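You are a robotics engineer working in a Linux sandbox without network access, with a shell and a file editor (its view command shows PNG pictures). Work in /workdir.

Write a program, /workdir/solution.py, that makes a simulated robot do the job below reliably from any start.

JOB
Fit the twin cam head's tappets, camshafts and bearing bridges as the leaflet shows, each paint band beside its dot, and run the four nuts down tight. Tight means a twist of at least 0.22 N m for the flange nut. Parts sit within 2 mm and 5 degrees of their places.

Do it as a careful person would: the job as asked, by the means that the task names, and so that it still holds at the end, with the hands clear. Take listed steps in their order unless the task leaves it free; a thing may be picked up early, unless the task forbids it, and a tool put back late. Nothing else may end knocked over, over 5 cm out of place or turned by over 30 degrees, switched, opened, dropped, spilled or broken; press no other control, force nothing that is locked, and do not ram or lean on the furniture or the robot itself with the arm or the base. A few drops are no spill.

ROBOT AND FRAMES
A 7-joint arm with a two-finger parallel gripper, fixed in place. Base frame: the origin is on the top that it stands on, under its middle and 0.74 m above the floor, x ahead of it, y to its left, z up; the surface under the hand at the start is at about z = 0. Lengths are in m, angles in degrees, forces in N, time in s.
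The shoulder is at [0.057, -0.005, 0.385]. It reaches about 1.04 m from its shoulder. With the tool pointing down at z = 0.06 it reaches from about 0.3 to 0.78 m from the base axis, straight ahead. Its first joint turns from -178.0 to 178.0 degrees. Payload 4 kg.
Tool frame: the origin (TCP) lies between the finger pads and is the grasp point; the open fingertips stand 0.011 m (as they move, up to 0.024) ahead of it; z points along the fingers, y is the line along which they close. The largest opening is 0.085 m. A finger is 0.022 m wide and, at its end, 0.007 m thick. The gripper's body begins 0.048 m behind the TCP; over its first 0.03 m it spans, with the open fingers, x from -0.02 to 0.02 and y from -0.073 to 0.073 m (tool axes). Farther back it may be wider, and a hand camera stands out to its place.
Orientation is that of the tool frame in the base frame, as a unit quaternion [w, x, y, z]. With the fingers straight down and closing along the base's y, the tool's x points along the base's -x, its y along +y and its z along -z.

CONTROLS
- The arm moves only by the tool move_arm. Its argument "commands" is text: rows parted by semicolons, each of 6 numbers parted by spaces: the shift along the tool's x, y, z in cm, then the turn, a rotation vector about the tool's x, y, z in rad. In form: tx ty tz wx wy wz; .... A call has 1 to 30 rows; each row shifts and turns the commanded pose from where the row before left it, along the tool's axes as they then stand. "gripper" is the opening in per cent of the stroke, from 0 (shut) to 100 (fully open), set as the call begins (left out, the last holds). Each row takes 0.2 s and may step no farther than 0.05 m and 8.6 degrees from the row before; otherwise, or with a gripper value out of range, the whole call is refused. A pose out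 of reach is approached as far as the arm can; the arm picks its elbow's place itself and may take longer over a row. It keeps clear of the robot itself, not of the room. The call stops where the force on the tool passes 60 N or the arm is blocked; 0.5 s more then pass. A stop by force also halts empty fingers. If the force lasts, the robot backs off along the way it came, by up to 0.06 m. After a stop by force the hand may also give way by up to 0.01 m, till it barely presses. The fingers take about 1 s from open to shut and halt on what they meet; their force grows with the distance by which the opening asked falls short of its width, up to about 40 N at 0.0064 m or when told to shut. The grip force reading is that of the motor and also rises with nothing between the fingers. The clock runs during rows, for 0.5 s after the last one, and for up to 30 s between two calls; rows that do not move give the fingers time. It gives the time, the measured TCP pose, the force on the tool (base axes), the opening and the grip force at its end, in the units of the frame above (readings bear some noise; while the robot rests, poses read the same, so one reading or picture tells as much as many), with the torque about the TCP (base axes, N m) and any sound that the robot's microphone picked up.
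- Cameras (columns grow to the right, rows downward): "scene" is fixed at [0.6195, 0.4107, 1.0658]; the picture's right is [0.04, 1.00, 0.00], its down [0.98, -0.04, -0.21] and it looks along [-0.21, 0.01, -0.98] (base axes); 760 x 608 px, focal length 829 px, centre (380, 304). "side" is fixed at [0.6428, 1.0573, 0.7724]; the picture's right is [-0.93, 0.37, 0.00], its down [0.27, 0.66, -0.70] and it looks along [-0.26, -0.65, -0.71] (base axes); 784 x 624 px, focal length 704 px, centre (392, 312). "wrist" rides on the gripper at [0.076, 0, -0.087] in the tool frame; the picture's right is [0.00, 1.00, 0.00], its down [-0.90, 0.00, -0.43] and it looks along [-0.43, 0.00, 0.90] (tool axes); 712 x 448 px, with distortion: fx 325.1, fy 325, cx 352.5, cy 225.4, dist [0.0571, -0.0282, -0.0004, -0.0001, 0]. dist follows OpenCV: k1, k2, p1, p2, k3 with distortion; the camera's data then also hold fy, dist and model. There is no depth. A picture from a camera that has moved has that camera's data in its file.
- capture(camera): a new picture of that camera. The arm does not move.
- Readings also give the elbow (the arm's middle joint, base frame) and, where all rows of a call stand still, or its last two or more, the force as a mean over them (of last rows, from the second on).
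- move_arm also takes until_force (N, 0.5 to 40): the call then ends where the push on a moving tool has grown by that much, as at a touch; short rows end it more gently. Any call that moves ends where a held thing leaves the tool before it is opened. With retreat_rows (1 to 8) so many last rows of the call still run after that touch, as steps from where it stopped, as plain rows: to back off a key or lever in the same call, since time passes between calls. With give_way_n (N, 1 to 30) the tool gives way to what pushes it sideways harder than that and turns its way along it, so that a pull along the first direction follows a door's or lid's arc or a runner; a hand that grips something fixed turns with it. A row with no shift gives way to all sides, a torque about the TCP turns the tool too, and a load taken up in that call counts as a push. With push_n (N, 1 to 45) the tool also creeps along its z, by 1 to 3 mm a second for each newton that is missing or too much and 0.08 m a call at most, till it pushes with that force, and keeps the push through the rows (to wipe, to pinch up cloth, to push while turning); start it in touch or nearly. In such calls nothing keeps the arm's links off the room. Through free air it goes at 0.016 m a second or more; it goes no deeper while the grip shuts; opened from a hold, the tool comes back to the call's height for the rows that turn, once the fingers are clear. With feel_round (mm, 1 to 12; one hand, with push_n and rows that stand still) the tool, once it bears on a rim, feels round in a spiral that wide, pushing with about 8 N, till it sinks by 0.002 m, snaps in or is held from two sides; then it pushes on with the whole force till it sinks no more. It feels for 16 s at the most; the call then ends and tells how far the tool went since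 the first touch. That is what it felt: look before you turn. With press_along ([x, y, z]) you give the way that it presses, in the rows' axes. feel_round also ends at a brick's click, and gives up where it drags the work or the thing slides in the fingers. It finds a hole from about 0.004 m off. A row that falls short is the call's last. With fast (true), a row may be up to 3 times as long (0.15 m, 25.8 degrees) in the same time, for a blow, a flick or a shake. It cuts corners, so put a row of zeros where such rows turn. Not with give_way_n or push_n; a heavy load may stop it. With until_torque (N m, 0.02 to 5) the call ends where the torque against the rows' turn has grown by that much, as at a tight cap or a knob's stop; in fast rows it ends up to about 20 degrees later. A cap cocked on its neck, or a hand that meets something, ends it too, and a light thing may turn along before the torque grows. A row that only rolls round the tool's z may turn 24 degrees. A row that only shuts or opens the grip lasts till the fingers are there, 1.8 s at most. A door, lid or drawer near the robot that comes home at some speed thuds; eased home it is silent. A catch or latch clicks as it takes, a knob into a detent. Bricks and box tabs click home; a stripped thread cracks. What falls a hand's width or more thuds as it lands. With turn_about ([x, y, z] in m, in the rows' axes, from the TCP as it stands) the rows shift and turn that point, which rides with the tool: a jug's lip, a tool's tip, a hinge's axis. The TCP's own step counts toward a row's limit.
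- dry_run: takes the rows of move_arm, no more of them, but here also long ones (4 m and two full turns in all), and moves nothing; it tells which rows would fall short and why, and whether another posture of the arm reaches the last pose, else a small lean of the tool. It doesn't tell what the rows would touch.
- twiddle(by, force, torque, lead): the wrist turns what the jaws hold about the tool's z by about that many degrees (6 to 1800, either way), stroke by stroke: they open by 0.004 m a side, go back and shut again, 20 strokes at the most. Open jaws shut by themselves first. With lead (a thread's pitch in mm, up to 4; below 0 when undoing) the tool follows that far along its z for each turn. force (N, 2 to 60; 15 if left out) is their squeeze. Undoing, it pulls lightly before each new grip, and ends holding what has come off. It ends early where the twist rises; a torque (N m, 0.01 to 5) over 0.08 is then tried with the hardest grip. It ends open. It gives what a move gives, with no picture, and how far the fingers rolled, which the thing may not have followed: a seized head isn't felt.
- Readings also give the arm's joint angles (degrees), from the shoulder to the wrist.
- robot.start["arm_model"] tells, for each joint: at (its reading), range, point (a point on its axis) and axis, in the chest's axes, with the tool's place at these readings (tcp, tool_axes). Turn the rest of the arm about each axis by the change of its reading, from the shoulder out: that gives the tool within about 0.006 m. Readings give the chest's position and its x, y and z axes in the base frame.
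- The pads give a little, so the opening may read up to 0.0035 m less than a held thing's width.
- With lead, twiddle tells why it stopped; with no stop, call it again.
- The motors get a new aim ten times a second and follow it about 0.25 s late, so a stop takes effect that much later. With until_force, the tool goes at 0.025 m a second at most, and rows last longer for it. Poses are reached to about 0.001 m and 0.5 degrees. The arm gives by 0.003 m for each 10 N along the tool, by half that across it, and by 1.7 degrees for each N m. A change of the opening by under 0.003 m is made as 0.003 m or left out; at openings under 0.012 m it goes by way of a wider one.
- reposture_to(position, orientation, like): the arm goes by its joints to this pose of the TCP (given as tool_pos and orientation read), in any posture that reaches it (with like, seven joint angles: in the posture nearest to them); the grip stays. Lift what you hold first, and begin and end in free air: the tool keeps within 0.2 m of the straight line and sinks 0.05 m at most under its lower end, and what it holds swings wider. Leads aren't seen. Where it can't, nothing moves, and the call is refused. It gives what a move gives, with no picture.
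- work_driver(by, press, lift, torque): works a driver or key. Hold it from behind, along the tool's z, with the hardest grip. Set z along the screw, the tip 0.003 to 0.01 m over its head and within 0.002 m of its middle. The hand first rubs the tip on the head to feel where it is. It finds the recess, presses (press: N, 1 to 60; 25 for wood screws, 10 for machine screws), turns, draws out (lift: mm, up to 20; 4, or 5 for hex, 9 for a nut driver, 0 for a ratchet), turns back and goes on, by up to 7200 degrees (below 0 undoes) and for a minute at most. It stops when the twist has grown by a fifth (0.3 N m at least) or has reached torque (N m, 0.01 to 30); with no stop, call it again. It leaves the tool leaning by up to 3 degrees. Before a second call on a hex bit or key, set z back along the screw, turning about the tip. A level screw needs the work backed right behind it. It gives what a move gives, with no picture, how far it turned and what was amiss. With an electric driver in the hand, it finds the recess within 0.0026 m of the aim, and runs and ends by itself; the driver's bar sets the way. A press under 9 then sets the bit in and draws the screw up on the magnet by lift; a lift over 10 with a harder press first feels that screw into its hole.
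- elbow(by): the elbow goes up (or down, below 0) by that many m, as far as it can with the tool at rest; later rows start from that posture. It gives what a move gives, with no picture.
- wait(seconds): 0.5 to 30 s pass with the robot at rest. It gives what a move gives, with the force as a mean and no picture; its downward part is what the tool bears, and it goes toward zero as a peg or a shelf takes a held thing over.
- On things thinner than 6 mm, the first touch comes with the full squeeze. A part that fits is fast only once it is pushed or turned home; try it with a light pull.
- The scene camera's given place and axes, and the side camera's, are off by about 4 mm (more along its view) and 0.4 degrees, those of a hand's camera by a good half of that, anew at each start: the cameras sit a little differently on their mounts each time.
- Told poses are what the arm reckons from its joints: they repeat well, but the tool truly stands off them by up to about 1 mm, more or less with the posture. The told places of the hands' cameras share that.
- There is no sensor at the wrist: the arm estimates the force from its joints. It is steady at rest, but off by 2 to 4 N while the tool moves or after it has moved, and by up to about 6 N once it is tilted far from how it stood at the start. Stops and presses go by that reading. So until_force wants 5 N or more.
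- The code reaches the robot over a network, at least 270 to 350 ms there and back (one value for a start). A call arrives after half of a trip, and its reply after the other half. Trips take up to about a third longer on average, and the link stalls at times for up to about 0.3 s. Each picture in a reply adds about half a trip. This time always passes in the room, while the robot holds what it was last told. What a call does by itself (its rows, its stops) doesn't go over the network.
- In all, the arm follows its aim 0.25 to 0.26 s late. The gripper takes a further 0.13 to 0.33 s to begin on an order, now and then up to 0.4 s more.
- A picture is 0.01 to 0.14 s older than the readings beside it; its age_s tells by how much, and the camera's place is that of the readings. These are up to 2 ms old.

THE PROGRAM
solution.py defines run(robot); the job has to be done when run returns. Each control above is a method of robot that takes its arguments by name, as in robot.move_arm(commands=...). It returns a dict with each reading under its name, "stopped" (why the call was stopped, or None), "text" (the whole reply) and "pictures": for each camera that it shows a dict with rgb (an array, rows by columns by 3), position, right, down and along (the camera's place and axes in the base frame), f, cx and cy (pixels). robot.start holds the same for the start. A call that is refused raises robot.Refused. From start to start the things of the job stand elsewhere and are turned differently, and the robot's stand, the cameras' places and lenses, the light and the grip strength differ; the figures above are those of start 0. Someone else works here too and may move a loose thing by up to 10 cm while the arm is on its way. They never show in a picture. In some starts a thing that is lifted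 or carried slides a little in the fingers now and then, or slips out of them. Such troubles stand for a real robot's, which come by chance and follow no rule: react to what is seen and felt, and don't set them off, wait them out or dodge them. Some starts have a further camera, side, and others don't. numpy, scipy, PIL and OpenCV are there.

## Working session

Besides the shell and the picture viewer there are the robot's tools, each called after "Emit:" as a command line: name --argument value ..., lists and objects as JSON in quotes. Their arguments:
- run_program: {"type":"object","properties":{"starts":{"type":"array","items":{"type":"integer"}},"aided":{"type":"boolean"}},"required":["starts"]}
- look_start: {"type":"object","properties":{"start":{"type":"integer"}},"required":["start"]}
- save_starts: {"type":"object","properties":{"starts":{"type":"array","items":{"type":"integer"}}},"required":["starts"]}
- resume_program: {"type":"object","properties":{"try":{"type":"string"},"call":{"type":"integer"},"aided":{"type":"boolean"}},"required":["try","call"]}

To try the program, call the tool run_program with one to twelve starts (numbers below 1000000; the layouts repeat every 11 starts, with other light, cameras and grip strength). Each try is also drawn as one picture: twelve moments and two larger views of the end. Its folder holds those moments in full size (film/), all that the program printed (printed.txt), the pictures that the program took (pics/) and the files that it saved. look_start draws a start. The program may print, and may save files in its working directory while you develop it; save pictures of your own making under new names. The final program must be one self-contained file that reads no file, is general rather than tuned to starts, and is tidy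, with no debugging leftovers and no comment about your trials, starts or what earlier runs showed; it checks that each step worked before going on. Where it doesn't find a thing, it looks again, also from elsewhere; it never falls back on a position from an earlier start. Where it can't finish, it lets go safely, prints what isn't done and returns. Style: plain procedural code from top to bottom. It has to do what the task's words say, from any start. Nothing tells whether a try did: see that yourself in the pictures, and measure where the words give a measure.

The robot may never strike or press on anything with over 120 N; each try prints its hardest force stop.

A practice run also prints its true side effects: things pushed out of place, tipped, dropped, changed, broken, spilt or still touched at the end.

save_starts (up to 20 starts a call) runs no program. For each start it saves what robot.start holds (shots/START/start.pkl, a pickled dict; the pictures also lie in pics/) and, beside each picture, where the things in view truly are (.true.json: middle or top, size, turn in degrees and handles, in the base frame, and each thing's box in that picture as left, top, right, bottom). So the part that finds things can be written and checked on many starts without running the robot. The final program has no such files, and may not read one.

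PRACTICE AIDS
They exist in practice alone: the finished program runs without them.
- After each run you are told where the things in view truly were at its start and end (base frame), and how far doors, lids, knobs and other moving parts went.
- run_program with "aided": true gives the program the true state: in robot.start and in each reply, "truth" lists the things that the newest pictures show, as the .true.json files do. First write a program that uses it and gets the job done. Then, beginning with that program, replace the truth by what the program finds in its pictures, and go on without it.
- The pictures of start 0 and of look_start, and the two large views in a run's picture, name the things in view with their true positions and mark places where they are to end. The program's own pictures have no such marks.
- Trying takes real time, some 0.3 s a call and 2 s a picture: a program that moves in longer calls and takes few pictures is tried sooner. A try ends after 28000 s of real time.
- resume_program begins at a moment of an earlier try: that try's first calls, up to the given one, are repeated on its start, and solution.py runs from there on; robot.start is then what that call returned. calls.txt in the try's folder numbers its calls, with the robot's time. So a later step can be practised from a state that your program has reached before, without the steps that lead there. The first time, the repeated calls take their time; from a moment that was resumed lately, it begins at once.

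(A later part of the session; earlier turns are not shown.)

Emit:
run_program --starts '[0,1,2,3,4,5,6,7,8,9]' --aided true

```text
start 0: the program ran to its end; ended at 193 s after 118 calls; force stops 0; side effects: tappet inlet on the floor; picture: runs/018_start0/film.png
truly, at the start (base frame, m): twin cam head middle [0.41, 0.368, 0.058], turned 11.0 degrees; inlet tappet middle [0.333, 0.043, 0.017], turned 96.0 degrees; inlet tappet middle [0.327, 0.092, 0.017], turned 96.0 degrees; inlet tappet middle [0.322, 0.142, 0.017], turned 96.0 degrees; inlet tappet middle [0.316, 0.192, 0.017], turned 96.0 degrees; inlet camshaft middle [0.302, 0.682, 0.032], turned 89.0 degrees; exhaust tappet middle [0.387, 0.049, 0.017], turned 96.0 degrees; exhaust tappet middle [0.382, 0.098, 0.017], turned 96.0 degrees; exhaust tappet middle [0.376, 0.148, 0.017], turned 96.0 degrees; exhaust tappet middle [0.371, 0.198, 0.017], turned 96.0 degrees; exhaust camshaft middle [0.358, 0.681, 0.032], turned 89.0 degrees; bearing bridge middle [0.397, 0.635, 0.014], turned -1.0 degrees; bearing bridge middle [0.431, 0.634, 0.014], turned -1.0 degrees; flange nut middle [0.442, 0.055, 0.015], turned 96.0 degrees; flange nut middle [0.437, 0.104, 0.015], turned 96.0 degrees; flange nut middle [0.431, 0.154, 0.015], turned 96.0 degrees
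truly, at the end (base frame, m): twin cam head middle [0.41, 0.368, 0.058], turned 11.0 degrees; inlet tappet middle [0.333, 0.042, 0.017], turned 96.0 degrees; inlet tappet middle [0.327, 0.092, 0.017], turned 96.0 degrees; inlet tappet middle [0.321, 0.142, 0.017], turned 96.0 degrees; inlet tappet middle [1.653, 0.623, -0.726], turned -21.0 degrees; inlet camshaft middle [0.384, 0.441, 0.066], turned 94.0 degrees; exhaust tappet middle [0.387, 0.049, 0.017], turned 96.0 degrees; exhaust tappet middle [0.382, 0.098, 0.017], turned 96.0 degrees; exhaust tappet middle [0.376, 0.148, 0.017], turned 96.0 degrees; exhaust tappet middle [0.167, 0.226, 0.012], turned 119.0 degrees; exhaust camshaft middle [0.358, 0.681, 0.032], turned 89.0 degrees; bearing bridge middle [0.397, 0.635, 0.014], turned -1.0 degrees; bearing bridge middle [0.431, 0.634, 0.014], turned -1.0 degrees; flange nut middle [0.442, 0.055, 0.015], turned 96.0 degrees; flange nut middle [0.436, 0.104, 0.015], turned 96.0 degrees; flange nut middle [0.289, 0.271, 0.004], turned 123.0 degrees
robot time 193, calls 118, pics 41, real 212

start 1: the program ran to its end; ended at 194 s after 127 calls; force stops 0; side effects: none; picture: runs/018_start1/film.png
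truly, at the start (base frame, m): twin cam head middle [0.387, 0.413, 0.058], turned 171.0 degrees; inlet tappet middle [0.328, 0.011, 0.017], turned 100.0 degrees; inlet tappet middle [0.319, 0.061, 0.017], turned 100.0 degrees; inlet tappet middle [0.311, 0.11, 0.017], turned 100.0 degrees; inlet tappet middle [0.302, 0.159, 0.017], turned 100.0 degrees; inlet camshaft middle [0.318, 0.678, 0.032], turned 85.0 degrees; exhaust tappet middle [0.382, 0.021, 0.017], turned 100.0 degrees; exhaust tappet middle [0.373, 0.07, 0.017], turned 100.0 degrees; exhaust tappet middle [0.365, 0.119, 0.017], turned 100.0 degrees; exhaust tappet middle [0.356, 0.169, 0.017], turned 100.0 degrees; exhaust camshaft middle [0.374, 0.673, 0.032], turned 85.0 degrees; bearing bridge middle [0.41, 0.625, 0.014], turned -5.0 degrees; bearing bridge middle [0.444, 0.622, 0.014], turned -5.0 degrees; flange nut middle [0.436, 0.03, 0.015], turned 100.0 degrees; flange nut middle [0.428, 0.08, 0.015], turned 100.0 degrees; flange nut middle [0.419, 0.129, 0.015], turned 100.0 degrees
truly, at the end (base frame, m): twin cam head middle [0.387, 0.413, 0.058], turned 171.0 degrees; inlet tappet middle [0.328, 0.011, 0.017], turned 100.0 degrees; inlet tappet middle [0.319, 0.061, 0.017], turned 100.0 degrees; inlet tappet middle [0.311, 0.11, 0.017], turned 100.0 degrees; inlet tappet middle [0.376, 0.332, 0.014], turned -61.0 degrees; inlet camshaft middle [0.318, 0.678, 0.032], turned 85.0 degrees; exhaust tappet middle [0.382, 0.021, 0.017], turned 100.0 degrees; exhaust tappet middle [0.373, 0.07, 0.017], turned 100.0 degrees; exhaust tappet middle [0.365, 0.119, 0.017], turned 100.0 degrees; exhaust tappet middle [0.362, 0.248, 0.012], turned -171.0 degrees; exhaust camshaft middle [0.378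, 0.592, 0.051], turned 84.0 degrees; bearing bridge middle [0.41, 0.625, 0.014], turned -5.0 degrees; bearing bridge middle [0.444, 0.622, 0.014], turned -5.0 degrees; flange nut middle [0.436, 0.03, 0.015], turned 100.0 degrees; flange nut middle [0.428, 0.08, 0.015], turned 100.0 degrees; flange nut middle [0.423, 0.242, 0.008], turned -14.0 degrees
robot time 194, calls 127, pics 44, real 214

start 2: the program ran to its end; ended at 202 s after 124 calls; force stops 0; side effects: none; picture: runs/018_start2/film.png
truly, at the start (base frame, m): twin cam head middle [0.343, 0.312, 0.058], turned 169.0 degrees; inlet tappet middle [0.736, 0.28, 0.017], turned -167.0 degrees; inlet tappet middle [0.688, 0.269, 0.017], turned -167.0 degrees; inlet tappet middle [0.639, 0.258, 0.017], turned -167.0 degrees; inlet tappet middle [0.59, 0.246, 0.017], turned -167.0 degrees; inlet camshaft middle [0.036, 0.265, 0.032], turned 172.0 degrees; exhaust tappet middle [0.724, 0.334, 0.017], turned -167.0 degrees; exhaust tappet middle [0.675, 0.323, 0.017], turned -167.0 degrees; exhaust tappet middle [0.627, 0.311, 0.017], turned -167.0 degrees; exhaust tappet middle [0.578, 0.3, 0.017], turned -167.0 degrees; exhaust camshaft middle [0.043, 0.32, 0.032], turned 172.0 degrees; bearing bridge middle [0.094, 0.353, 0.014], turned 82.0 degrees; bearing bridge middle [0.099, 0.387, 0.014], turned 82.0 degrees; flange nut middle [0.711, 0.388, 0.015], turned -167.0 degrees; flange nut middle [0.663, 0.376, 0.015], turned -167.0 degrees; flange nut middle [0.614, 0.365, 0.015], turned -167.0 degrees
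truly, at the end (base frame, m): twin cam head middle [0.343, 0.312, 0.058], turned 169.0 degrees; inlet tappet middle [0.736, 0.28, 0.017], turned -167.0 degrees; inlet tappet middle [0.687, 0.269, 0.017], turned -167.0 degrees; inlet tappet middle [0.639, 0.258, 0.017], turned -167.0 degrees; inlet tappet middle [0.617, 0.236, 0.022], turned -57.0 degrees; inlet camshaft middle [0.036, 0.265, 0.032], turned 172.0 degrees; exhaust tappet middle [0.723, 0.334, 0.017], turned -167.0 degrees; exhaust tappet middle [0.675, 0.322, 0.017], turned -167.0 degrees; exhaust tappet middle [0.626, 0.311, 0.017], turned -167.0 degrees; exhaust tappet middle [0.644, 0.367, 0.017], turned -136.0 degrees; exhaust camshaft middle [0.138, 0.318, 0.06], turned 172.0 degrees; bearing bridge middle [0.094, 0.353, 0.014], turned 82.0 degrees; bearing bridge middle [0.099, 0.387, 0.014], turned 82.0 degrees; flange nut middle [0.71, 0.388, 0.015], turned -167.0 degrees; flange nut middle [0.662, 0.377, 0.015], turned -166.0 degrees; flange nut middle [0.477, 0.276, 0.004], turned 40.0 degrees
robot time 202, calls 124, pics 43, real 219

start 3: the program ran to its end; ended at 192 s after 118 calls; force stops 0; side effects: none; picture: runs/018_start3/film.png
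truly, at the start (base frame, m): twin cam head middle [0.36, 0.333, 0.058], turned 91.0 degrees; inlet tappet middle [0.298, -0.052, 0.017], turned 86.0 degrees; inlet tappet middle [0.302, -0.002, 0.017], turned 86.0 degrees; inlet tappet middle [0.305, 0.048, 0.017], turned 86.0 degrees; inlet tappet middle [0.309, 0.098, 0.017], turned 86.0 degrees; inlet camshaft middle [0.314, 0.629, 0.032], turned 92.0 degrees; exhaust tappet middle [0.353, -0.056, 0.017], turned 86.0 degrees; exhaust tappet middle [0.357, -0.006, 0.017], turned 86.0 degrees; exhaust tappet middle [0.36, 0.044, 0.017], turned 86.0 degrees; exhaust tappet middle [0.364, 0.094, 0.017], turned 86.0 degrees; exhaust camshaft middle [0.37, 0.631, 0.032], turned 92.0 degrees; bearing bridge middle [0.411, 0.587, 0.014], turned 2.0 degrees; bearing bridge middle [0.445, 0.588, 0.014], turned 2.0 degrees; flange nut middle [0.408, -0.06, 0.015], turned 86.0 degrees; flange nut middle [0.412, -0.01, 0.015], turned 86.0 degrees; flange nut middle [0.415, 0.04, 0.015], turned 86.0 degrees
truly, at the end (base frame, m): twin cam head middle [0.36, 0.333, 0.058], turned 91.0 degrees; inlet tappet middle [0.298, -0.052, 0.017], turned 86.0 degrees; inlet tappet middle [0.302, -0.002, 0.017], turned 86.0 degrees; inlet tappet middle [0.305, 0.048, 0.017], turned 86.0 degrees; inlet tappet middle [0.292, 0.131, 0.019], turned 169.0 degrees; inlet camshaft middle [0.314, 0.629, 0.032], turned 92.0 degrees; exhaust tappet middle [0.353, -0.056, 0.017], turned 86.0 degrees; exhaust tappet middle [0.357, -0.006, 0.017], turned 86.0 degrees; exhaust tappet middle [0.36, 0.044, 0.017], turned 86.0 degrees; exhaust tappet middle [0.353, 0.165, 0.012], turned -124.0 degrees; exhaust camshaft middle [0.385, 0.463,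 0.08], turned 95.0 degrees; bearing bridge middle [0.411, 0.587, 0.014], turned 2.0 degrees; bearing bridge middle [0.445, 0.588, 0.014], turned 2.0 degrees; flange nut middle [0.408, -0.06, 0.015], turned 86.0 degrees; flange nut middle [0.411, -0.01, 0.015], turned 86.0 degrees; flange nut middle [0.426, 0.18, 0.004], turned 84.0 degrees
robot time 192, calls 118, pics 41, real 203

start 4: the program ran to its end; ended at 204 s after 124 calls; force stops 0; side effects: none; picture: runs/018_start4/film.png
truly, at the start (base frame, m): twin cam head middle [0.338, 0.327, 0.058], turned -102.0 degrees; inlet tappet middle [0.708, 0.281, 0.017], turned -179.0 degrees; inlet tappet middle [0.658, 0.279, 0.017], turned -179.0 degrees; inlet tappet middle [0.608, 0.278, 0.017], turned -179.0 degrees; inlet tappet middle [0.558, 0.277, 0.017], turned -179.0 degrees; inlet camshaft middle [0.014, 0.28, 0.032], turned -172.0 degrees; exhaust tappet middle [0.707, 0.336, 0.017], turned -179.0 degrees; exhaust tappet middle [0.657, 0.334, 0.017], turned -179.0 degrees; exhaust tappet middle [0.607, 0.333, 0.017], turned -179.0 degrees; exhaust tappet middle [0.557, 0.332, 0.017], turned -179.0 degrees; exhaust camshaft middle [0.006, 0.335, 0.032], turned -172.0 degrees; bearing bridge middle [0.045, 0.381, 0.014], turned 98.0 degrees; bearing bridge middle [0.041, 0.415, 0.014], turned 98.0 degrees; flange nut middle [0.705, 0.391, 0.015], turned -179.0 degrees; flange nut middle [0.655, 0.389, 0.015], turned -179.0 degrees; flange nut middle [0.605, 0.388, 0.015], turned -179.0 degrees
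truly, at the end (base frame, m): twin cam head middle [0.338, 0.327, 0.058], turned -102.0 degrees; inlet tappet middle [0.707, 0.28, 0.017], turned -178.0 degrees; inlet tappet middle [0.657, 0.279, 0.017], turned -178.0 degrees; inlet tappet middle [0.607, 0.278, 0.017], turned -178.0 degrees; inlet tappet middle [0.384, 0.336, 0.074], turned -180.0 degrees; inlet camshaft middle [0.014, 0.28, 0.032], turned -172.0 degrees; exhaust tappet middle [0.706, 0.335, 0.017], turned -178.0 degrees; exhaust tappet middle [0.656, 0.334, 0.017], turned -178.0 degrees; exhaust tappet middle [0.606, 0.333, 0.017], turned -178.0 degrees; exhaust tappet middle [0.436, 0.376, 0.012], turned 106.0 degrees; exhaust camshaft middle [0.054, 0.342, 0.032], turned -172.0 degrees; bearing bridge middle [0.045, 0.381, 0.014], turned 98.0 degrees; bearing bridge middle [0.041, 0.415, 0.014], turned 98.0 degrees; flange nut middle [0.704, 0.39, 0.015], turned -178.0 degrees; flange nut middle [0.654, 0.389, 0.015], turned -178.0 degrees; flange nut middle [0.38, 0.398, 0.05], turned -133.0 degrees
robot time 204, calls 124, pics 43, real 215

start 5: the program ran to its end; ended at 195 s after 127 calls; force stops 0; side effects: none; picture: runs/018_start5/film.png
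truly, at the start (base frame, m): twin cam head middle [0.363, 0.289, 0.058], turned 156.0 degrees; inlet tappet middle [0.333, -0.07, 0.017], turned 101.0 degrees; inlet tappet middle [0.324, -0.021, 0.017], turned 101.0 degrees; inlet tappet middle [0.314, 0.028, 0.017], turned 101.0 degrees; inlet tappet middle [0.304, 0.077, 0.017], turned 101.0 degrees; inlet camshaft middle [0.317, 0.645, 0.032], turned 97.0 degrees; exhaust tappet middle [0.387, -0.059, 0.017], turned 101.0 degrees; exhaust tappet middle [0.378, -0.01, 0.017], turned 101.0 degrees; exhaust tappet middle [0.368, 0.039, 0.017], turned 101.0 degrees; exhaust tappet middle [0.358, 0.088, 0.017], turned 101.0 degrees; exhaust camshaft middle [0.373, 0.652, 0.032], turned 97.0 degrees; bearing bridge middle [0.418, 0.612, 0.014], turned 7.0 degrees; bearing bridge middle [0.452, 0.616, 0.014], turned 7.0 degrees; flange nut middle [0.441, -0.049, 0.015], turned 101.0 degrees; flange nut middle [0.432, 0.0, 0.015], turned 101.0 degrees; flange nut middle [0.422, 0.049, 0.015], turned 101.0 degrees
truly, at the end (base frame, m): twin cam head middle [0.363, 0.289, 0.058], turned 156.0 degrees; inlet tappet middle [0.333, -0.07, 0.017], turned 101.0 degrees; inlet tappet middle [0.324, -0.021, 0.017], turned 101.0 degrees; inlet tappet middle [0.314, 0.028, 0.017], turned 101.0 degrees; inlet tappet middle [0.318, 0.105, 0.017], turned 98.0 degrees; inlet camshaft middle [0.317, 0.645, 0.032], turned 97.0 degrees; exhaust tappet middle [0.387, -0.059, 0.017], turned 101.0 degrees; exhaust tappet middle [0.378, -0.01, 0.017], turned 101.0 degrees; exhaust tappet middle [0.368, 0.039, 0.017], turned 101.0 degrees; exhaust tappet middle [0.333, 0.181, 0.012], turned 14.0 degrees; exhaust camshaft middle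 [0.377, 0.495, 0.028], turned 95.0 degrees; bearing bridge middle [0.418, 0.612, 0.014], turned 7.0 degrees; bearing bridge middle [0.452, 0.616, 0.014], turned 7.0 degrees; flange nut middle [0.441, -0.049, 0.015], turned 101.0 degrees; flange nut middle [0.432, 0.0, 0.015], turned 101.0 degrees; flange nut middle [0.451, 0.111, 0.007], turned 105.0 degrees
robot time 195, calls 127, pics 44, real 218

start 6: the program ran to its end; ended at 221 s after 147 calls; force stops 0; side effects: none; picture: runs/018_start6/film.png
truly, at the start (base frame, m): twin cam head middle [0.353, 0.415, 0.058], turned 159.0 degrees; inlet tappet middle [0.747, 0.35, 0.017], turned -161.0 degrees; inlet tappet middle [0.7, 0.333, 0.017], turned -161.0 degrees; inlet tappet middle [0.653, 0.317, 0.017], turned -161.0 degrees; inlet tappet middle [0.606, 0.301, 0.017], turned -161.0 degrees; inlet camshaft middle [0.028, 0.326, 0.032], turned 165.0 degrees; exhaust tappet middle [0.729, 0.402, 0.017], turned -161.0 degrees; exhaust tappet middle [0.682, 0.385, 0.017], turned -161.0 degrees; exhaust tappet middle [0.635, 0.369, 0.017], turned -161.0 degrees; exhaust tappet middle [0.588, 0.352, 0.017], turned -161.0 degrees; exhaust camshaft middle [0.042, 0.38, 0.032], turned 165.0 degrees; bearing bridge middle [0.096, 0.407, 0.014], turned 75.0 degrees; bearing bridge middle [0.105, 0.44, 0.014], turned 75.0 degrees; flange nut middle [0.711, 0.454, 0.015], turned -161.0 degrees; flange nut middle [0.664, 0.437, 0.015], turned -161.0 degrees; flange nut middle [0.617, 0.421, 0.015], turned -161.0 degrees
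truly, at the end (base frame, m): twin cam head middle [0.353, 0.415, 0.058], turned 159.0 degrees; inlet tappet middle [0.747, 0.35, 0.017], turned -161.0 degrees; inlet tappet middle [0.7, 0.333, 0.017], turned -161.0 degrees; inlet tappet middle [0.653, 0.317, 0.017], turned -161.0 degrees; inlet tappet middle [0.587, 0.274, 0.019], turned 120.0 degrees; inlet camshaft middle [0.099, 0.334, 0.033], turned 171.0 degrees; exhaust tappet middle [0.729, 0.402, 0.017], turned -161.0 degrees; exhaust tappet middle [0.681, 0.385, 0.017], turned -161.0 degrees; exhaust tappet middle [0.634, 0.368, 0.017], turned -161.0 degrees; exhaust tappet middle [0.491, 0.393, 0.012], turned -84.0 degrees; exhaust camshaft middle [0.042, 0.38, 0.032], turned 165.0 degrees; bearing bridge middle [0.096, 0.407, 0.014], turned 75.0 degrees; bearing bridge middle [0.145, 0.437, 0.019], turned 82.0 degrees; flange nut middle [0.71, 0.454, 0.015], turned -161.0 degrees; flange nut middle [0.663, 0.437, 0.015], turned -161.0 degrees; flange nut middle [0.517, 0.37, 0.007], turned 131.0 degrees
robot time 221, calls 147, pics 51, real 226

start 7: the program ran to its end; ended at 208 s after 129 calls; force stops 0; side effects: none; picture: runs/018_start7/film.png
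truly, at the start (base frame, m): twin cam head middle [0.259, 0.321, 0.058], turned -107.0 degrees; inlet tappet middle [0.674, 0.251, 0.017], turned 170.0 degrees; inlet tappet middle [0.625, 0.26, 0.017], turned 170.0 degrees; inlet tappet middle [0.575, 0.268, 0.017], turned 170.0 degrees; inlet tappet middle [0.526, 0.277, 0.017], turned 170.0 degrees; inlet camshaft middle [-0.023, 0.271, 0.032], turned -177.0 degrees; exhaust tappet middle [0.683, 0.305, 0.017], turned 170.0 degrees; exhaust tappet middle [0.634, 0.314, 0.017], turned 170.0 degrees; exhaust tappet middle [0.585, 0.322, 0.017], turned 170.0 degrees; exhaust tappet middle [0.536, 0.331, 0.017], turned 170.0 degrees; exhaust camshaft middle [-0.026, 0.327, 0.032], turned -177.0 degrees; bearing bridge middle [0.017, 0.37, 0.014], turned 93.0 degrees; bearing bridge middle [0.015, 0.404, 0.014], turned 93.0 degrees; flange nut middle [0.693, 0.359, 0.015], turned 170.0 degrees; flange nut middle [0.643, 0.368, 0.015], turned 170.0 degrees; flange nut middle [0.594, 0.377, 0.015], turned 170.0 degrees
truly, at the end (base frame, m): twin cam head middle [0.259, 0.321, 0.058], turned -107.0 degrees; inlet tappet middle [0.674, 0.251, 0.017], turned 170.0 degrees; inlet tappet middle [0.625, 0.26, 0.017], turned 170.0 degrees; inlet tappet middle [0.575, 0.268, 0.017], turned 170.0 degrees; inlet tappet middle [0.429, 0.323, 0.014], turned -128.0 degrees; inlet camshaft middle [0.125, 0.275, 0.058], turned 180.0 degrees; exhaust tappet middle [0.683, 0.305, 0.017], turned 170.0 degrees; exhaust tappet middle [0.634, 0.314, 0.017], turned 170.0 degrees; exhaust tappet middle [0.585, 0.322, 0.017], turned 170.0 degrees; exhaust tappet middle [0.382, 0.39, 0.012], turned -41.0 degrees; exhaust camshaft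 middle [-0.026, 0.327, 0.032], turned -177.0 degrees; bearing bridge middle [0.017, 0.37, 0.014], turned 93.0 degrees; bearing bridge middle [0.015, 0.404, 0.014], turned 93.0 degrees; flange nut middle [0.693, 0.359, 0.015], turned 170.0 degrees; flange nut middle [0.643, 0.368, 0.015], turned 170.0 degrees; flange nut middle [0.528, 0.364, 0.009], turned 51.0 degrees
robot time 208, calls 129, pics 44, real 221

start 8: the program ran to its end; ended at 273 s after 302 calls; force stops 0; side effects: none; picture: runs/018_start8/film.png
truly, at the start (base frame, m): twin cam head middle [0.244, 0.327, 0.058], turned 78.0 degrees; inlet tappet middle [0.698, 0.304, 0.017], turned -160.0 degrees; inlet tappet middle [0.651, 0.287, 0.017], turned -160.0 degrees; inlet tappet middle [0.604, 0.27, 0.017], turned -160.0 degrees; inlet tappet middle [0.556, 0.253, 0.017], turned -160.0 degrees; inlet camshaft middle [-0.013, 0.25, 0.032], turned 174.0 degrees; exhaust tappet middle [0.679, 0.356, 0.017], turned -160.0 degrees; exhaust tappet middle [0.632, 0.339, 0.017], turned -160.0 degrees; exhaust tappet middle [0.585, 0.322, 0.017], turned -160.0 degrees; exhaust tappet middle [0.538, 0.305, 0.017], turned -160.0 degrees; exhaust camshaft middle [-0.008, 0.305, 0.032], turned 174.0 degrees; bearing bridge middle [0.042, 0.34, 0.014], turned 84.0 degrees; bearing bridge middle [0.045, 0.374, 0.014], turned 84.0 degrees; flange nut middle [0.661, 0.407, 0.015], turned -160.0 degrees; flange nut middle [0.614, 0.391, 0.015], turned -160.0 degrees; flange nut middle [0.567, 0.374, 0.015], turned -160.0 degrees
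truly, at the end (base frame, m): twin cam head middle [0.244, 0.327, 0.058], turned 78.0 degrees; inlet tappet middle [0.697, 0.304, 0.017], turned -160.0 degrees; inlet tappet middle [0.65, 0.287, 0.017], turned -160.0 degrees; inlet tappet middle [0.603, 0.27, 0.017], turned -160.0 degrees; inlet tappet middle [0.501, 0.302, 0.019], turned 19.0 degrees; inlet camshaft middle [0.112, 0.279, 0.061], turned -176.0 degrees; exhaust tappet middle [0.679, 0.355, 0.017], turned -160.0 degrees; exhaust tappet middle [0.632, 0.338, 0.017], turned -160.0 degrees; exhaust tappet middle [0.585, 0.322, 0.017], turned -160.0 degrees; exhaust tappet middle [0.329, 0.302, 0.012], turned 169.0 degrees; exhaust camshaft middle [-0.008, 0.305, 0.032], turned 174.0 degrees; bearing bridge middle [0.042, 0.34, 0.014], turned 84.0 degrees; bearing bridge middle [0.045, 0.374, 0.014], turned 84.0 degrees; flange nut middle [0.66, 0.407, 0.015], turned -160.0 degrees; flange nut middle [0.613, 0.39, 0.015], turned -160.0 degrees; flange nut middle [0.316, 0.253, 0.004], turned -91.0 degrees
robot time 273, calls 302, pics 43, real 294

start 9: the program ran to its end; ended at 174 s after 108 calls; force stops 0; side effects: none; picture: runs/018_start9/film.png
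truly, at the start (base frame, m): twin cam head middle [0.476, 0.002, 0.058], turned 5.0 degrees; inlet tappet middle [0.707, -0.306, 0.017], turned 144.0 degrees; inlet tappet middle [0.666, -0.277, 0.017], turned 144.0 degrees; inlet tappet middle [0.626, -0.248, 0.017], turned 144.0 degrees; inlet tappet middle [0.585, -0.218, 0.017], turned 144.0 degrees; inlet camshaft middle [0.196, 0.183, 0.032], turned 139.0 degrees; exhaust tappet middle [0.739, -0.262, 0.017], turned 144.0 degrees; exhaust tappet middle [0.699, -0.233, 0.017], turned 144.0 degrees; exhaust tappet middle [0.658, -0.203, 0.017], turned 144.0 degrees; exhaust tappet middle [0.618, -0.174, 0.017], turned 144.0 degrees; exhaust camshaft middle [0.233, 0.225, 0.032], turned 139.0 degrees; bearing bridge middle [0.293, 0.225, 0.014], turned 49.0 degrees; bearing bridge middle [0.316, 0.25, 0.014], turned 49.0 degrees; flange nut middle [0.771, -0.218, 0.015], turned 144.0 degrees; flange nut middle [0.731, -0.188, 0.015], turned 144.0 degrees; flange nut middle [0.69, -0.159, 0.015], turned 144.0 degrees
truly, at the end (base frame, m): twin cam head middle [0.476, 0.002, 0.058], turned 5.0 degrees; inlet tappet middle [0.706, -0.306, 0.017], turned 144.0 degrees; inlet tappet middle [0.666, -0.277, 0.017], turned 144.0 degrees; inlet tappet middle [0.625, -0.248, 0.017], turned 144.0 degrees; inlet tappet middle [0.5, -0.232, 0.012], turned -139.0 degrees; inlet camshaft middle [0.196, 0.183, 0.032], turned 139.0 degrees; exhaust tappet middle [0.739, -0.262, 0.017], turned 144.0 degrees; exhaust tappet middle [0.698, -0.232, 0.017], turned 144.0 degrees; exhaust tappet middle [0.658, -0.203, 0.017], turned 144.0 degrees; exhaust tappet middle [0.535, -0.176, 0.012], turned 167.0 degrees; exhaust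 camshaft middle [0.233, 0.225, 0.032], turned 139.0 degrees; bearing bridge middle [0.293, 0.225, 0.014], turned 49.0 degrees; bearing bridge middle [0.316, 0.25, 0.014], turned 49.0 degrees; flange nut middle [0.771, -0.217, 0.015], turned 144.0 degrees; flange nut middle [0.73, -0.188, 0.015], turned 144.0 degrees; flange nut middle [0.496, -0.073, 0.004], turned 101.0 degrees
robot time 174, calls 108, pics 37, real 184
```

```bash
cd /workdir && ls && ls runs | tail -30 && cat src/p1.py
```

```text
dev
pics
runs
shots
solution.py
src
start0
w
016_start1
016_start10
016_start13
016_start18
016_start3
016_start4
016_start5
016_start8
017_start20
017_start21
017_start22
017_start23
017_start24
017_start25
017_start26
017_start27
017_start28
017_start29
017_start30
017_start31
018_start0
018_start1
018_start2
018_start3
018_start4
018_start5
018_start6
018_start7
018_start8
018_start9
"""Fit the twin cam head's tappets, camshafts, bearing bridges and nuts.

Lengths are in metres and angles in radians. A pose is a pair (position, 3 x 3 axes).
"""
from collections import namedtuple
from types import SimpleNamespace

import cv2
import numpy as np
from scipy.ndimage import gaussian_filter1d
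from scipy.spatial.transform import Rotation

DEG = np.pi / 180
UP = np.array([0.0, 0.0, 1.0])
EYE = np.eye(3)

# The arm and the hand.
SHOULDER = np.array([0.06, 0.0, 0.385])
WRIST_TO_TCP = 0.3095
WRIST_REACH = (0.255, 0.722)
CAMERA = np.array([0.0756, 0.0, -0.0859])
SIGHT = np.array([-0.26, 0.0, 0.966])
STROKE = 0.0852
ROLL = 170 * DEG
RELEASE = 0.0045
TRAVEL = 0.17

# The head, in its own frame: the blue dot lies towards +y and the sprockets go towards +x.
FACE = 0.062
BORES = (-0.075, -0.0342, 0.0342, 0.075)
CAM_LINE = 0.028
SADDLE = 0.086
PEDESTAL = 0.1025
STUD_LINE = 0.0473
STUD_TOP = 0.115
TAPPET_TOP = 0.070
BRIDGE_TOP = 0.104
NUT_HEIGHT = 0.008
NUT_TOP = BRIDGE_TOP + NUT_HEIGHT
LEAD_IN = 0.003
PITCH = 0.00125
TIGHT = 0.22

# The parts. The origin is the middle of the top face, or of a camshaft's paint band, and x runs
# along a part, so that the jaws close along y. rest: the origin's height on a tray; bite: how far
# the fingertips reach below the origin; play: what the jaws open beyond the width; entry: how far
# the part slides in to its place; slack: how far short of its place it may be let go.
Part = namedtuple('Part', 'shape tray width rest bite play entry slack')
PARTS = {
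    'inlet tappet': Part('tappet', 'blue', 0.028, 0.029, 0.0065, 0.009, 0.016, 0.004),
    'exhaust tappet': Part('tappet', 'blue', 0.024, 0.029, 0.0065, 0.009, 0.016, 0.004),
    'inlet camshaft': Part('camshaft', 'green', 0.020, 0.032, 0.007, 0.008, 0.014, 0.0025),
    'exhaust camshaft': Part('camshaft', 'green', 0.020, 0.032, 0.007, 0.008, 0.014, 0.0025),
    'bridge': Part('bridge', 'green', 0.016, 0.023, 0.008, 0.006, 0.029, 0.003),
    'nut': Part('nut', 'blue', 0.013, 0.019, 0.0052, 0.008, 0.003, 0.0018),
}

arm = SimpleNamespace()
world = SimpleNamespace()


# ---------------------------------------------------------------- geometry

def vec(*values):
    return np.array(values, float)


def norm(v):
    return np.linalg.norm(v, axis=-1)


def unit(v):
    return v / np.maximum(norm(v), 1e-12)[..., None]


def wrap(angle, period=2 * np.pi):
    return (angle + period / 2) % period - period / 2


def turned(rotation_vector):
    return Rotation.from_rotvec(rotation_vector).as_matrix()


def turn_of(axes):
    return Rotation.from_matrix(axes).as_rotvec()


def spin(yaw):
    return turned(UP * yaw)


def heading(direction):
    return np.arctan2(direction[1], direction[0])


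def compose(a, b):
    return a[0] + a[1] @ b[0], a[1] @ b[1]


def inverse(pose):
    return -pose[1].T @ pose[0], pose[1].T


def raised(pose, by):
    return pose[0] + UP * by, pose[1]


def spun(pose, yaw):
    return pose[0], pose[1] @ spin(yaw)


def at_height(pose, z):
    return raised(pose, z - pose[0][2])


def attitude(yaw, lean=(0.0, 0.0)):
    """Tool axes with the camera's side towards yaw and the fingers down, swung that way and to its left by lean."""
    return spin(yaw) @ turned([lean[1], -lean[0], 0.0]) @ np.diag([1.0, -1.0, -1.0])


def yaw_and_lean(axes):
    lean = unit(axes[:2, 2]) * np.arccos(np.clip(-axes[2, 2], -1, 1))
    yaw = heading(turned([-lean[1], lean[0], 0.0]) @ axes[:, 0])
    return yaw, lean @ spin(yaw)[:2, :2]


def wrist_of(pose):
    return pose[0] - WRIST_TO_TCP * pose[1][:, 2] - SHOULDER


def in_reach(pose):
    return WRIST_REACH[0] < norm(wrist_of(pose)) < WRIST_REACH[1]


def drawn_in(pose):
    """The pose shifted towards the base as far as it takes to bring it within reach."""
    wrist = wrist_of(pose)
    excess = norm(wrist[:2]) - np.sqrt((WRIST_REACH[1] + 0.008) ** 2 - wrist[2] ** 2)
    return pose[0] - max(excess, 0) * unit(wrist * [1, 1, 0]), pose[1]


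def roll_of(pose):
    """The tool's yaw counted from the arm's own plane."""
    return wrap(yaw_and_lean(pose[1])[0] - heading(wrist_of(pose)))


def tip_length(gap):
    """How far the fingertips stand ahead of the TCP at this opening."""
    return np.sqrt(0.0571 ** 2 - (gap / 2 - 0.0049) ** 2) - 0.0331


def box(pose, x, y, z):
    """A box with these ranges in the frame of pose, as its own pose and its half sizes."""
    low, high = np.array([x, y, z], float).T
    return compose(pose, ((low + high) / 2, EYE)), np.abs(high - low) / 2


def finger_boxes(tool, gap):
    tip, inner = tip_length(gap), gap / 2
    boxes = []
    for side in (-1, 1):
        for half, y, z in ((0.011, (inner, inner + 0.007), (tip - 0.038, tip)),
                           (0.009, (inner + 0.006, inner + 0.0135), (tip - 0.04, tip - 0.006)),
                           (0.014, (inner + 0.002, inner + 0.018), (tip - 0.05, tip - 0.036)),
                           (0.018, (inner + 0.004, inner + 0.033), (tip - 0.062, tip - 0.043)),
                           (0.019, (inner / 2, inner / 2 + 0.052), (-0.06, tip - 0.06))):
            boxes.append(box(tool, (-half, half), side * vec(*y), z))
    return boxes


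def hand_boxes(tool, gap):
    return finger_boxes(tool, gap) + [
        box(tool, (-0.02, 0.02), (-0.072, 0.072), (-0.1, -0.05)),
        box(tool, (-0.056, 0.1), (-0.02, 0.02), (-0.17, -0.082)),
        box(tool, (-0.038, 0.038), (-0.038, 0.038), (-0.3, -0.096))]


def part_boxes(kind, pose):
    shape, half = PARTS[kind].shape, PARTS[kind].width / 2
    if shape == 'tappet':
        return [box(spun(pose, yaw * DEG), (-0.87 * half, 0.87 * half), (-0.5 * half, 0.5 * half), (-0.024, 0))
                for yaw in (0, 60, 120)]
    if shape == 'nut':
        return [box(pose, (-0.008, 0.008), (-0.008, 0.008), (-NUT_HEIGHT, 0))]
    if shape == 'bridge':
        return [box(pose, (-0.056, 0.056), (-half, half), (-0.018, 0))]
    lobes = [box(pose, (x - 0.006, x + 0.006), np.sign(x) * vec(-0.015, 0.022), (-0.015, 0.015)) for x in BORES]
    return lobes + [box(pose, (-0.112, 0.121), (-half, half), (-half, half)),
                    box(pose, (0.121, 0.128), (-0.023, 0.023), (-0.012, 0.012)),
                    box(pose, (0.121, 0.128), (-0.012, 0.012), (-0.0235, 0.0235))]


def deck_boxes(head):
    """What stands on the head's face: pedestals, studs and the parts fitted so far."""
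    boxes = []
    for x in (-PEDESTAL, PEDESTAL):
        boxes.append(box(head, (x - 0.008, x + 0.008), (-0.056, 0.056), (FACE, SADDLE)))
        boxes += [box(head, (x - 0.004, x + 0.004), (y - 0.004, y + 0.004), (SADDLE, STUD_TOP))
                  for y in (-STUD_LINE, STUD_LINE)]
    for kind, place in world.fitted:
        boxes += part_boxes(kind, compose(head, place))
    return boxes


def held_boxes(tool):
    return part_boxes(world.kind, compose(tool, world.held)) if world.held else []


def head_boxes():
    return deck_boxes(world.head) + [box(world.head, (-0.12, 0.12), (-0.065, 0.065), (0, FACE))]


def top_points(boxes):
    """Points that cover the tops of the boxes, with a second layer a little further down."""
    points = []
    for (centre, axes), half in boxes:
        xs, ys = (np.linspace(-h, h, 2 + int(h / 0.003)) for h in half[:2])
        grid = np.stack(np.meshgrid(xs, ys, [half[2], max(half[2] - 0.012, 0)]), -1)
        points.append(centre + grid.reshape(-1, 3) @ axes.T)
    return np.vstack(points)


def clearance(tool, gap, points):
    """The least distance between the hand and the points."""
    points = points[norm(points - tool[0]) < 0.17]
    if not len(points):
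        return 0.1
    return min(norm(np.maximum(np.abs((points - centre) @ axes) - half, 0)).min()
               for (centre, axes), half in hand_boxes(tool, gap))


# ---------------------------------------------------------------- moving

def take_reading(reply):
    w, x, y, z = reply['orientation']
    arm.pose = vec(*reply['tool_pos']) - arm.bias, Rotation.from_quat([x, y, z, w]).as_matrix()
    arm.gap = reply['finger_gap']
    arm.force = vec(*reply['wrist_force'])
    arm.twist = reply['torque'][2]
    arm.last_joint = reply['joint angles'][6] * DEG
    return reply


def reset_aim():
    """Rows start from the commanded pose, which is not told: begin estimating it anew."""
    arm.aim = arm.pose
    arm.doubt = np.diag([0.0015] * 3 + [0.3 * DEG] * 3) ** 2


def refine_aim():
    """One Kalman step of the commanded pose from the pose at which the tool stands in free air."""
    miss = np.r_[arm.pose[0] - arm.aim[0], turn_of(arm.pose[1] @ arm.aim[1].T)]
    if norm(miss[:3]) > 0.006 or norm(miss[3:]) > 2 * DEG:
        reset_aim()
        return
    noise = np.diag([0.0003] * 3 + [0.15 * DEG] * 3) ** 2
    gain = arm.doubt @ np.linalg.inv(arm.doubt + noise)
    step = gain @ miss
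    arm.aim = arm.aim[0] + step[:3], turned(step[3:]) @ arm.aim[1]
    arm.doubt = arm.doubt - gain @ arm.doubt + np.diag([0.00018] * 3 + [0.02 * DEG] * 3) ** 2


def wrist_roll():
    """The roll of the commanded pose; the last joint tells which way round the wrist is wound."""
    return arm.last_joint + wrap(roll_of(arm.aim) - arm.last_joint)


def path_through(goals, step, turn):
    """Poses from the commanded pose through the goals; the wrist turns the way its joint allows."""
    here, roll, poses = arm.aim, wrist_roll(), []
    for goal in goals:
        (yaw, lean), (_, new_lean) = yaw_and_lean(here[1]), yaw_and_lean(goal[1])
        new_roll = roll + wrap(roll_of(goal) - roll)
        if abs(new_roll) > 185 * DEG and abs(new_roll) > abs(roll) + 5 * DEG:
            new_roll = wrap(new_roll)
        sweep = new_roll - roll + wrap(heading(wrist_of(goal)) - heading(wrist_of(here)))
        count = int(max(norm(goal[0] - here[0]) / step, np.hypot(sweep, norm(new_lean - lean)) / turn)) + 1
        shares = list(np.arange(1, count + 1) / count)
        if 0.012 < norm(goal[0] - here[0]) / count < 0.05:
            shares.insert(-1, 1 - 0.2 / count)
        poses += [drawn_in((here[0] + s * (goal[0] - here[0]), attitude(yaw + s * sweep, lean + s * (new_lean - lean))))
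                  for s in shares]
        here, roll = goal, new_roll
    return poses


def rows_of(poses):
    rows = []
    for a, b in zip([arm.aim] + poses, poses):
        shift, axes = compose(inverse(a), b)
        rows.append(' '.join('%.6f' % v for v in np.r_[100 * shift, turn_of(axes)]))
    return '; '.join(rows)


def feasible(*goals):
    rows = rows_of(path_through(goals, 0.5, 70 * DEG))
    return 'would fall short' not in arm.robot.dry_run(commands=rows)['text']


def follow(poses, gap=None, **options):
    """Run the rows through these poses. Returns why the arm stopped early, or None."""
    if gap is not None:
        options['gripper'] = float(np.clip(100 * gap / STROKE, 0, 100))
    for first in range(0, len(poses), 30):
        start, batch = arm.aim, poses[first:first + 30]
        reply = take_reading(arm.robot.move_arm(commands=rows_of(batch), **options))
        options.pop('gripper', None)
        arm.aim = batch[-1]
        way = arm.aim[0] - start[0]
        drift = np.eye(6)
        drift[:3, 3:] = np.cross(way, EYE)
        arm.doubt = drift @ arm.doubt @ drift.T
        if 'until_force' in options and reply['stopped'] and 'as was asked' in reply['stopped']:
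            line = unit(way)
            arm.aim = start[0] + line * ((arm.pose[0] - start[0]) @ line), arm.aim[1]
            arm.doubt[:3, :3] += np.outer(line, line) * 0.0015 ** 2 + EYE * 0.0003 ** 2
            return reply['stopped']
        if reply['stopped'] or 'out of reach' in reply['text']:
            reset_aim()
            return reply['stopped'] or 'out of reach'
        if 'push_n' in options or norm(arm.pose[0] - arm.aim[0]) > 0.012:
            reset_aim()
    return None


def move(*goals, step=0.04, **options):
    return follow(path_through(goals, step, 8 * DEG), **options)


def lower_to(goal, force=7):
    """Go to the goal slowly, up to the first touch. Returns the height that is left."""
    move(goal, step=0.004, until_force=force)
    return arm.pose[0][2] - goal[0][2]


def feel_in(goal):
    """Rub what is held round on the rim that it bears on, till it sinks in. Returns the height that is left."""
    follow([arm.aim] * 2, push_n=10, feel_round=3, press_along=list(-arm.aim[1][2]))
    return arm.pose[0][2] - goal[0][2]


def set_jaws(gap):
    follow([arm.aim], gap=gap)


def roll_by(angle, lift, **options):
    """Shift up or down by lift, then turn about the tool's own axis, anticlockwise as seen from above."""
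    start, count = raised(arm.aim, lift), int(abs(angle) / (15 * DEG)) + 1
    return follow([spun(start, -angle * k / count) for k in range(count + 1)], **options)


def aloft(pose):
    """The pose lifted clear of everything on the table."""
    return at_height(pose, max(pose[0][2], TRAVEL))


def travel(goal, **options):
    """Straight up and across above everything, to the goal. Tells whether the hand got there."""
    rise = [aloft(arm.aim)] if arm.aim[0][2] < TRAVEL - 0.005 else []
    return not move(*rise, goal, **options) and norm(arm.pose[0] - goal[0]) < 0.01
```

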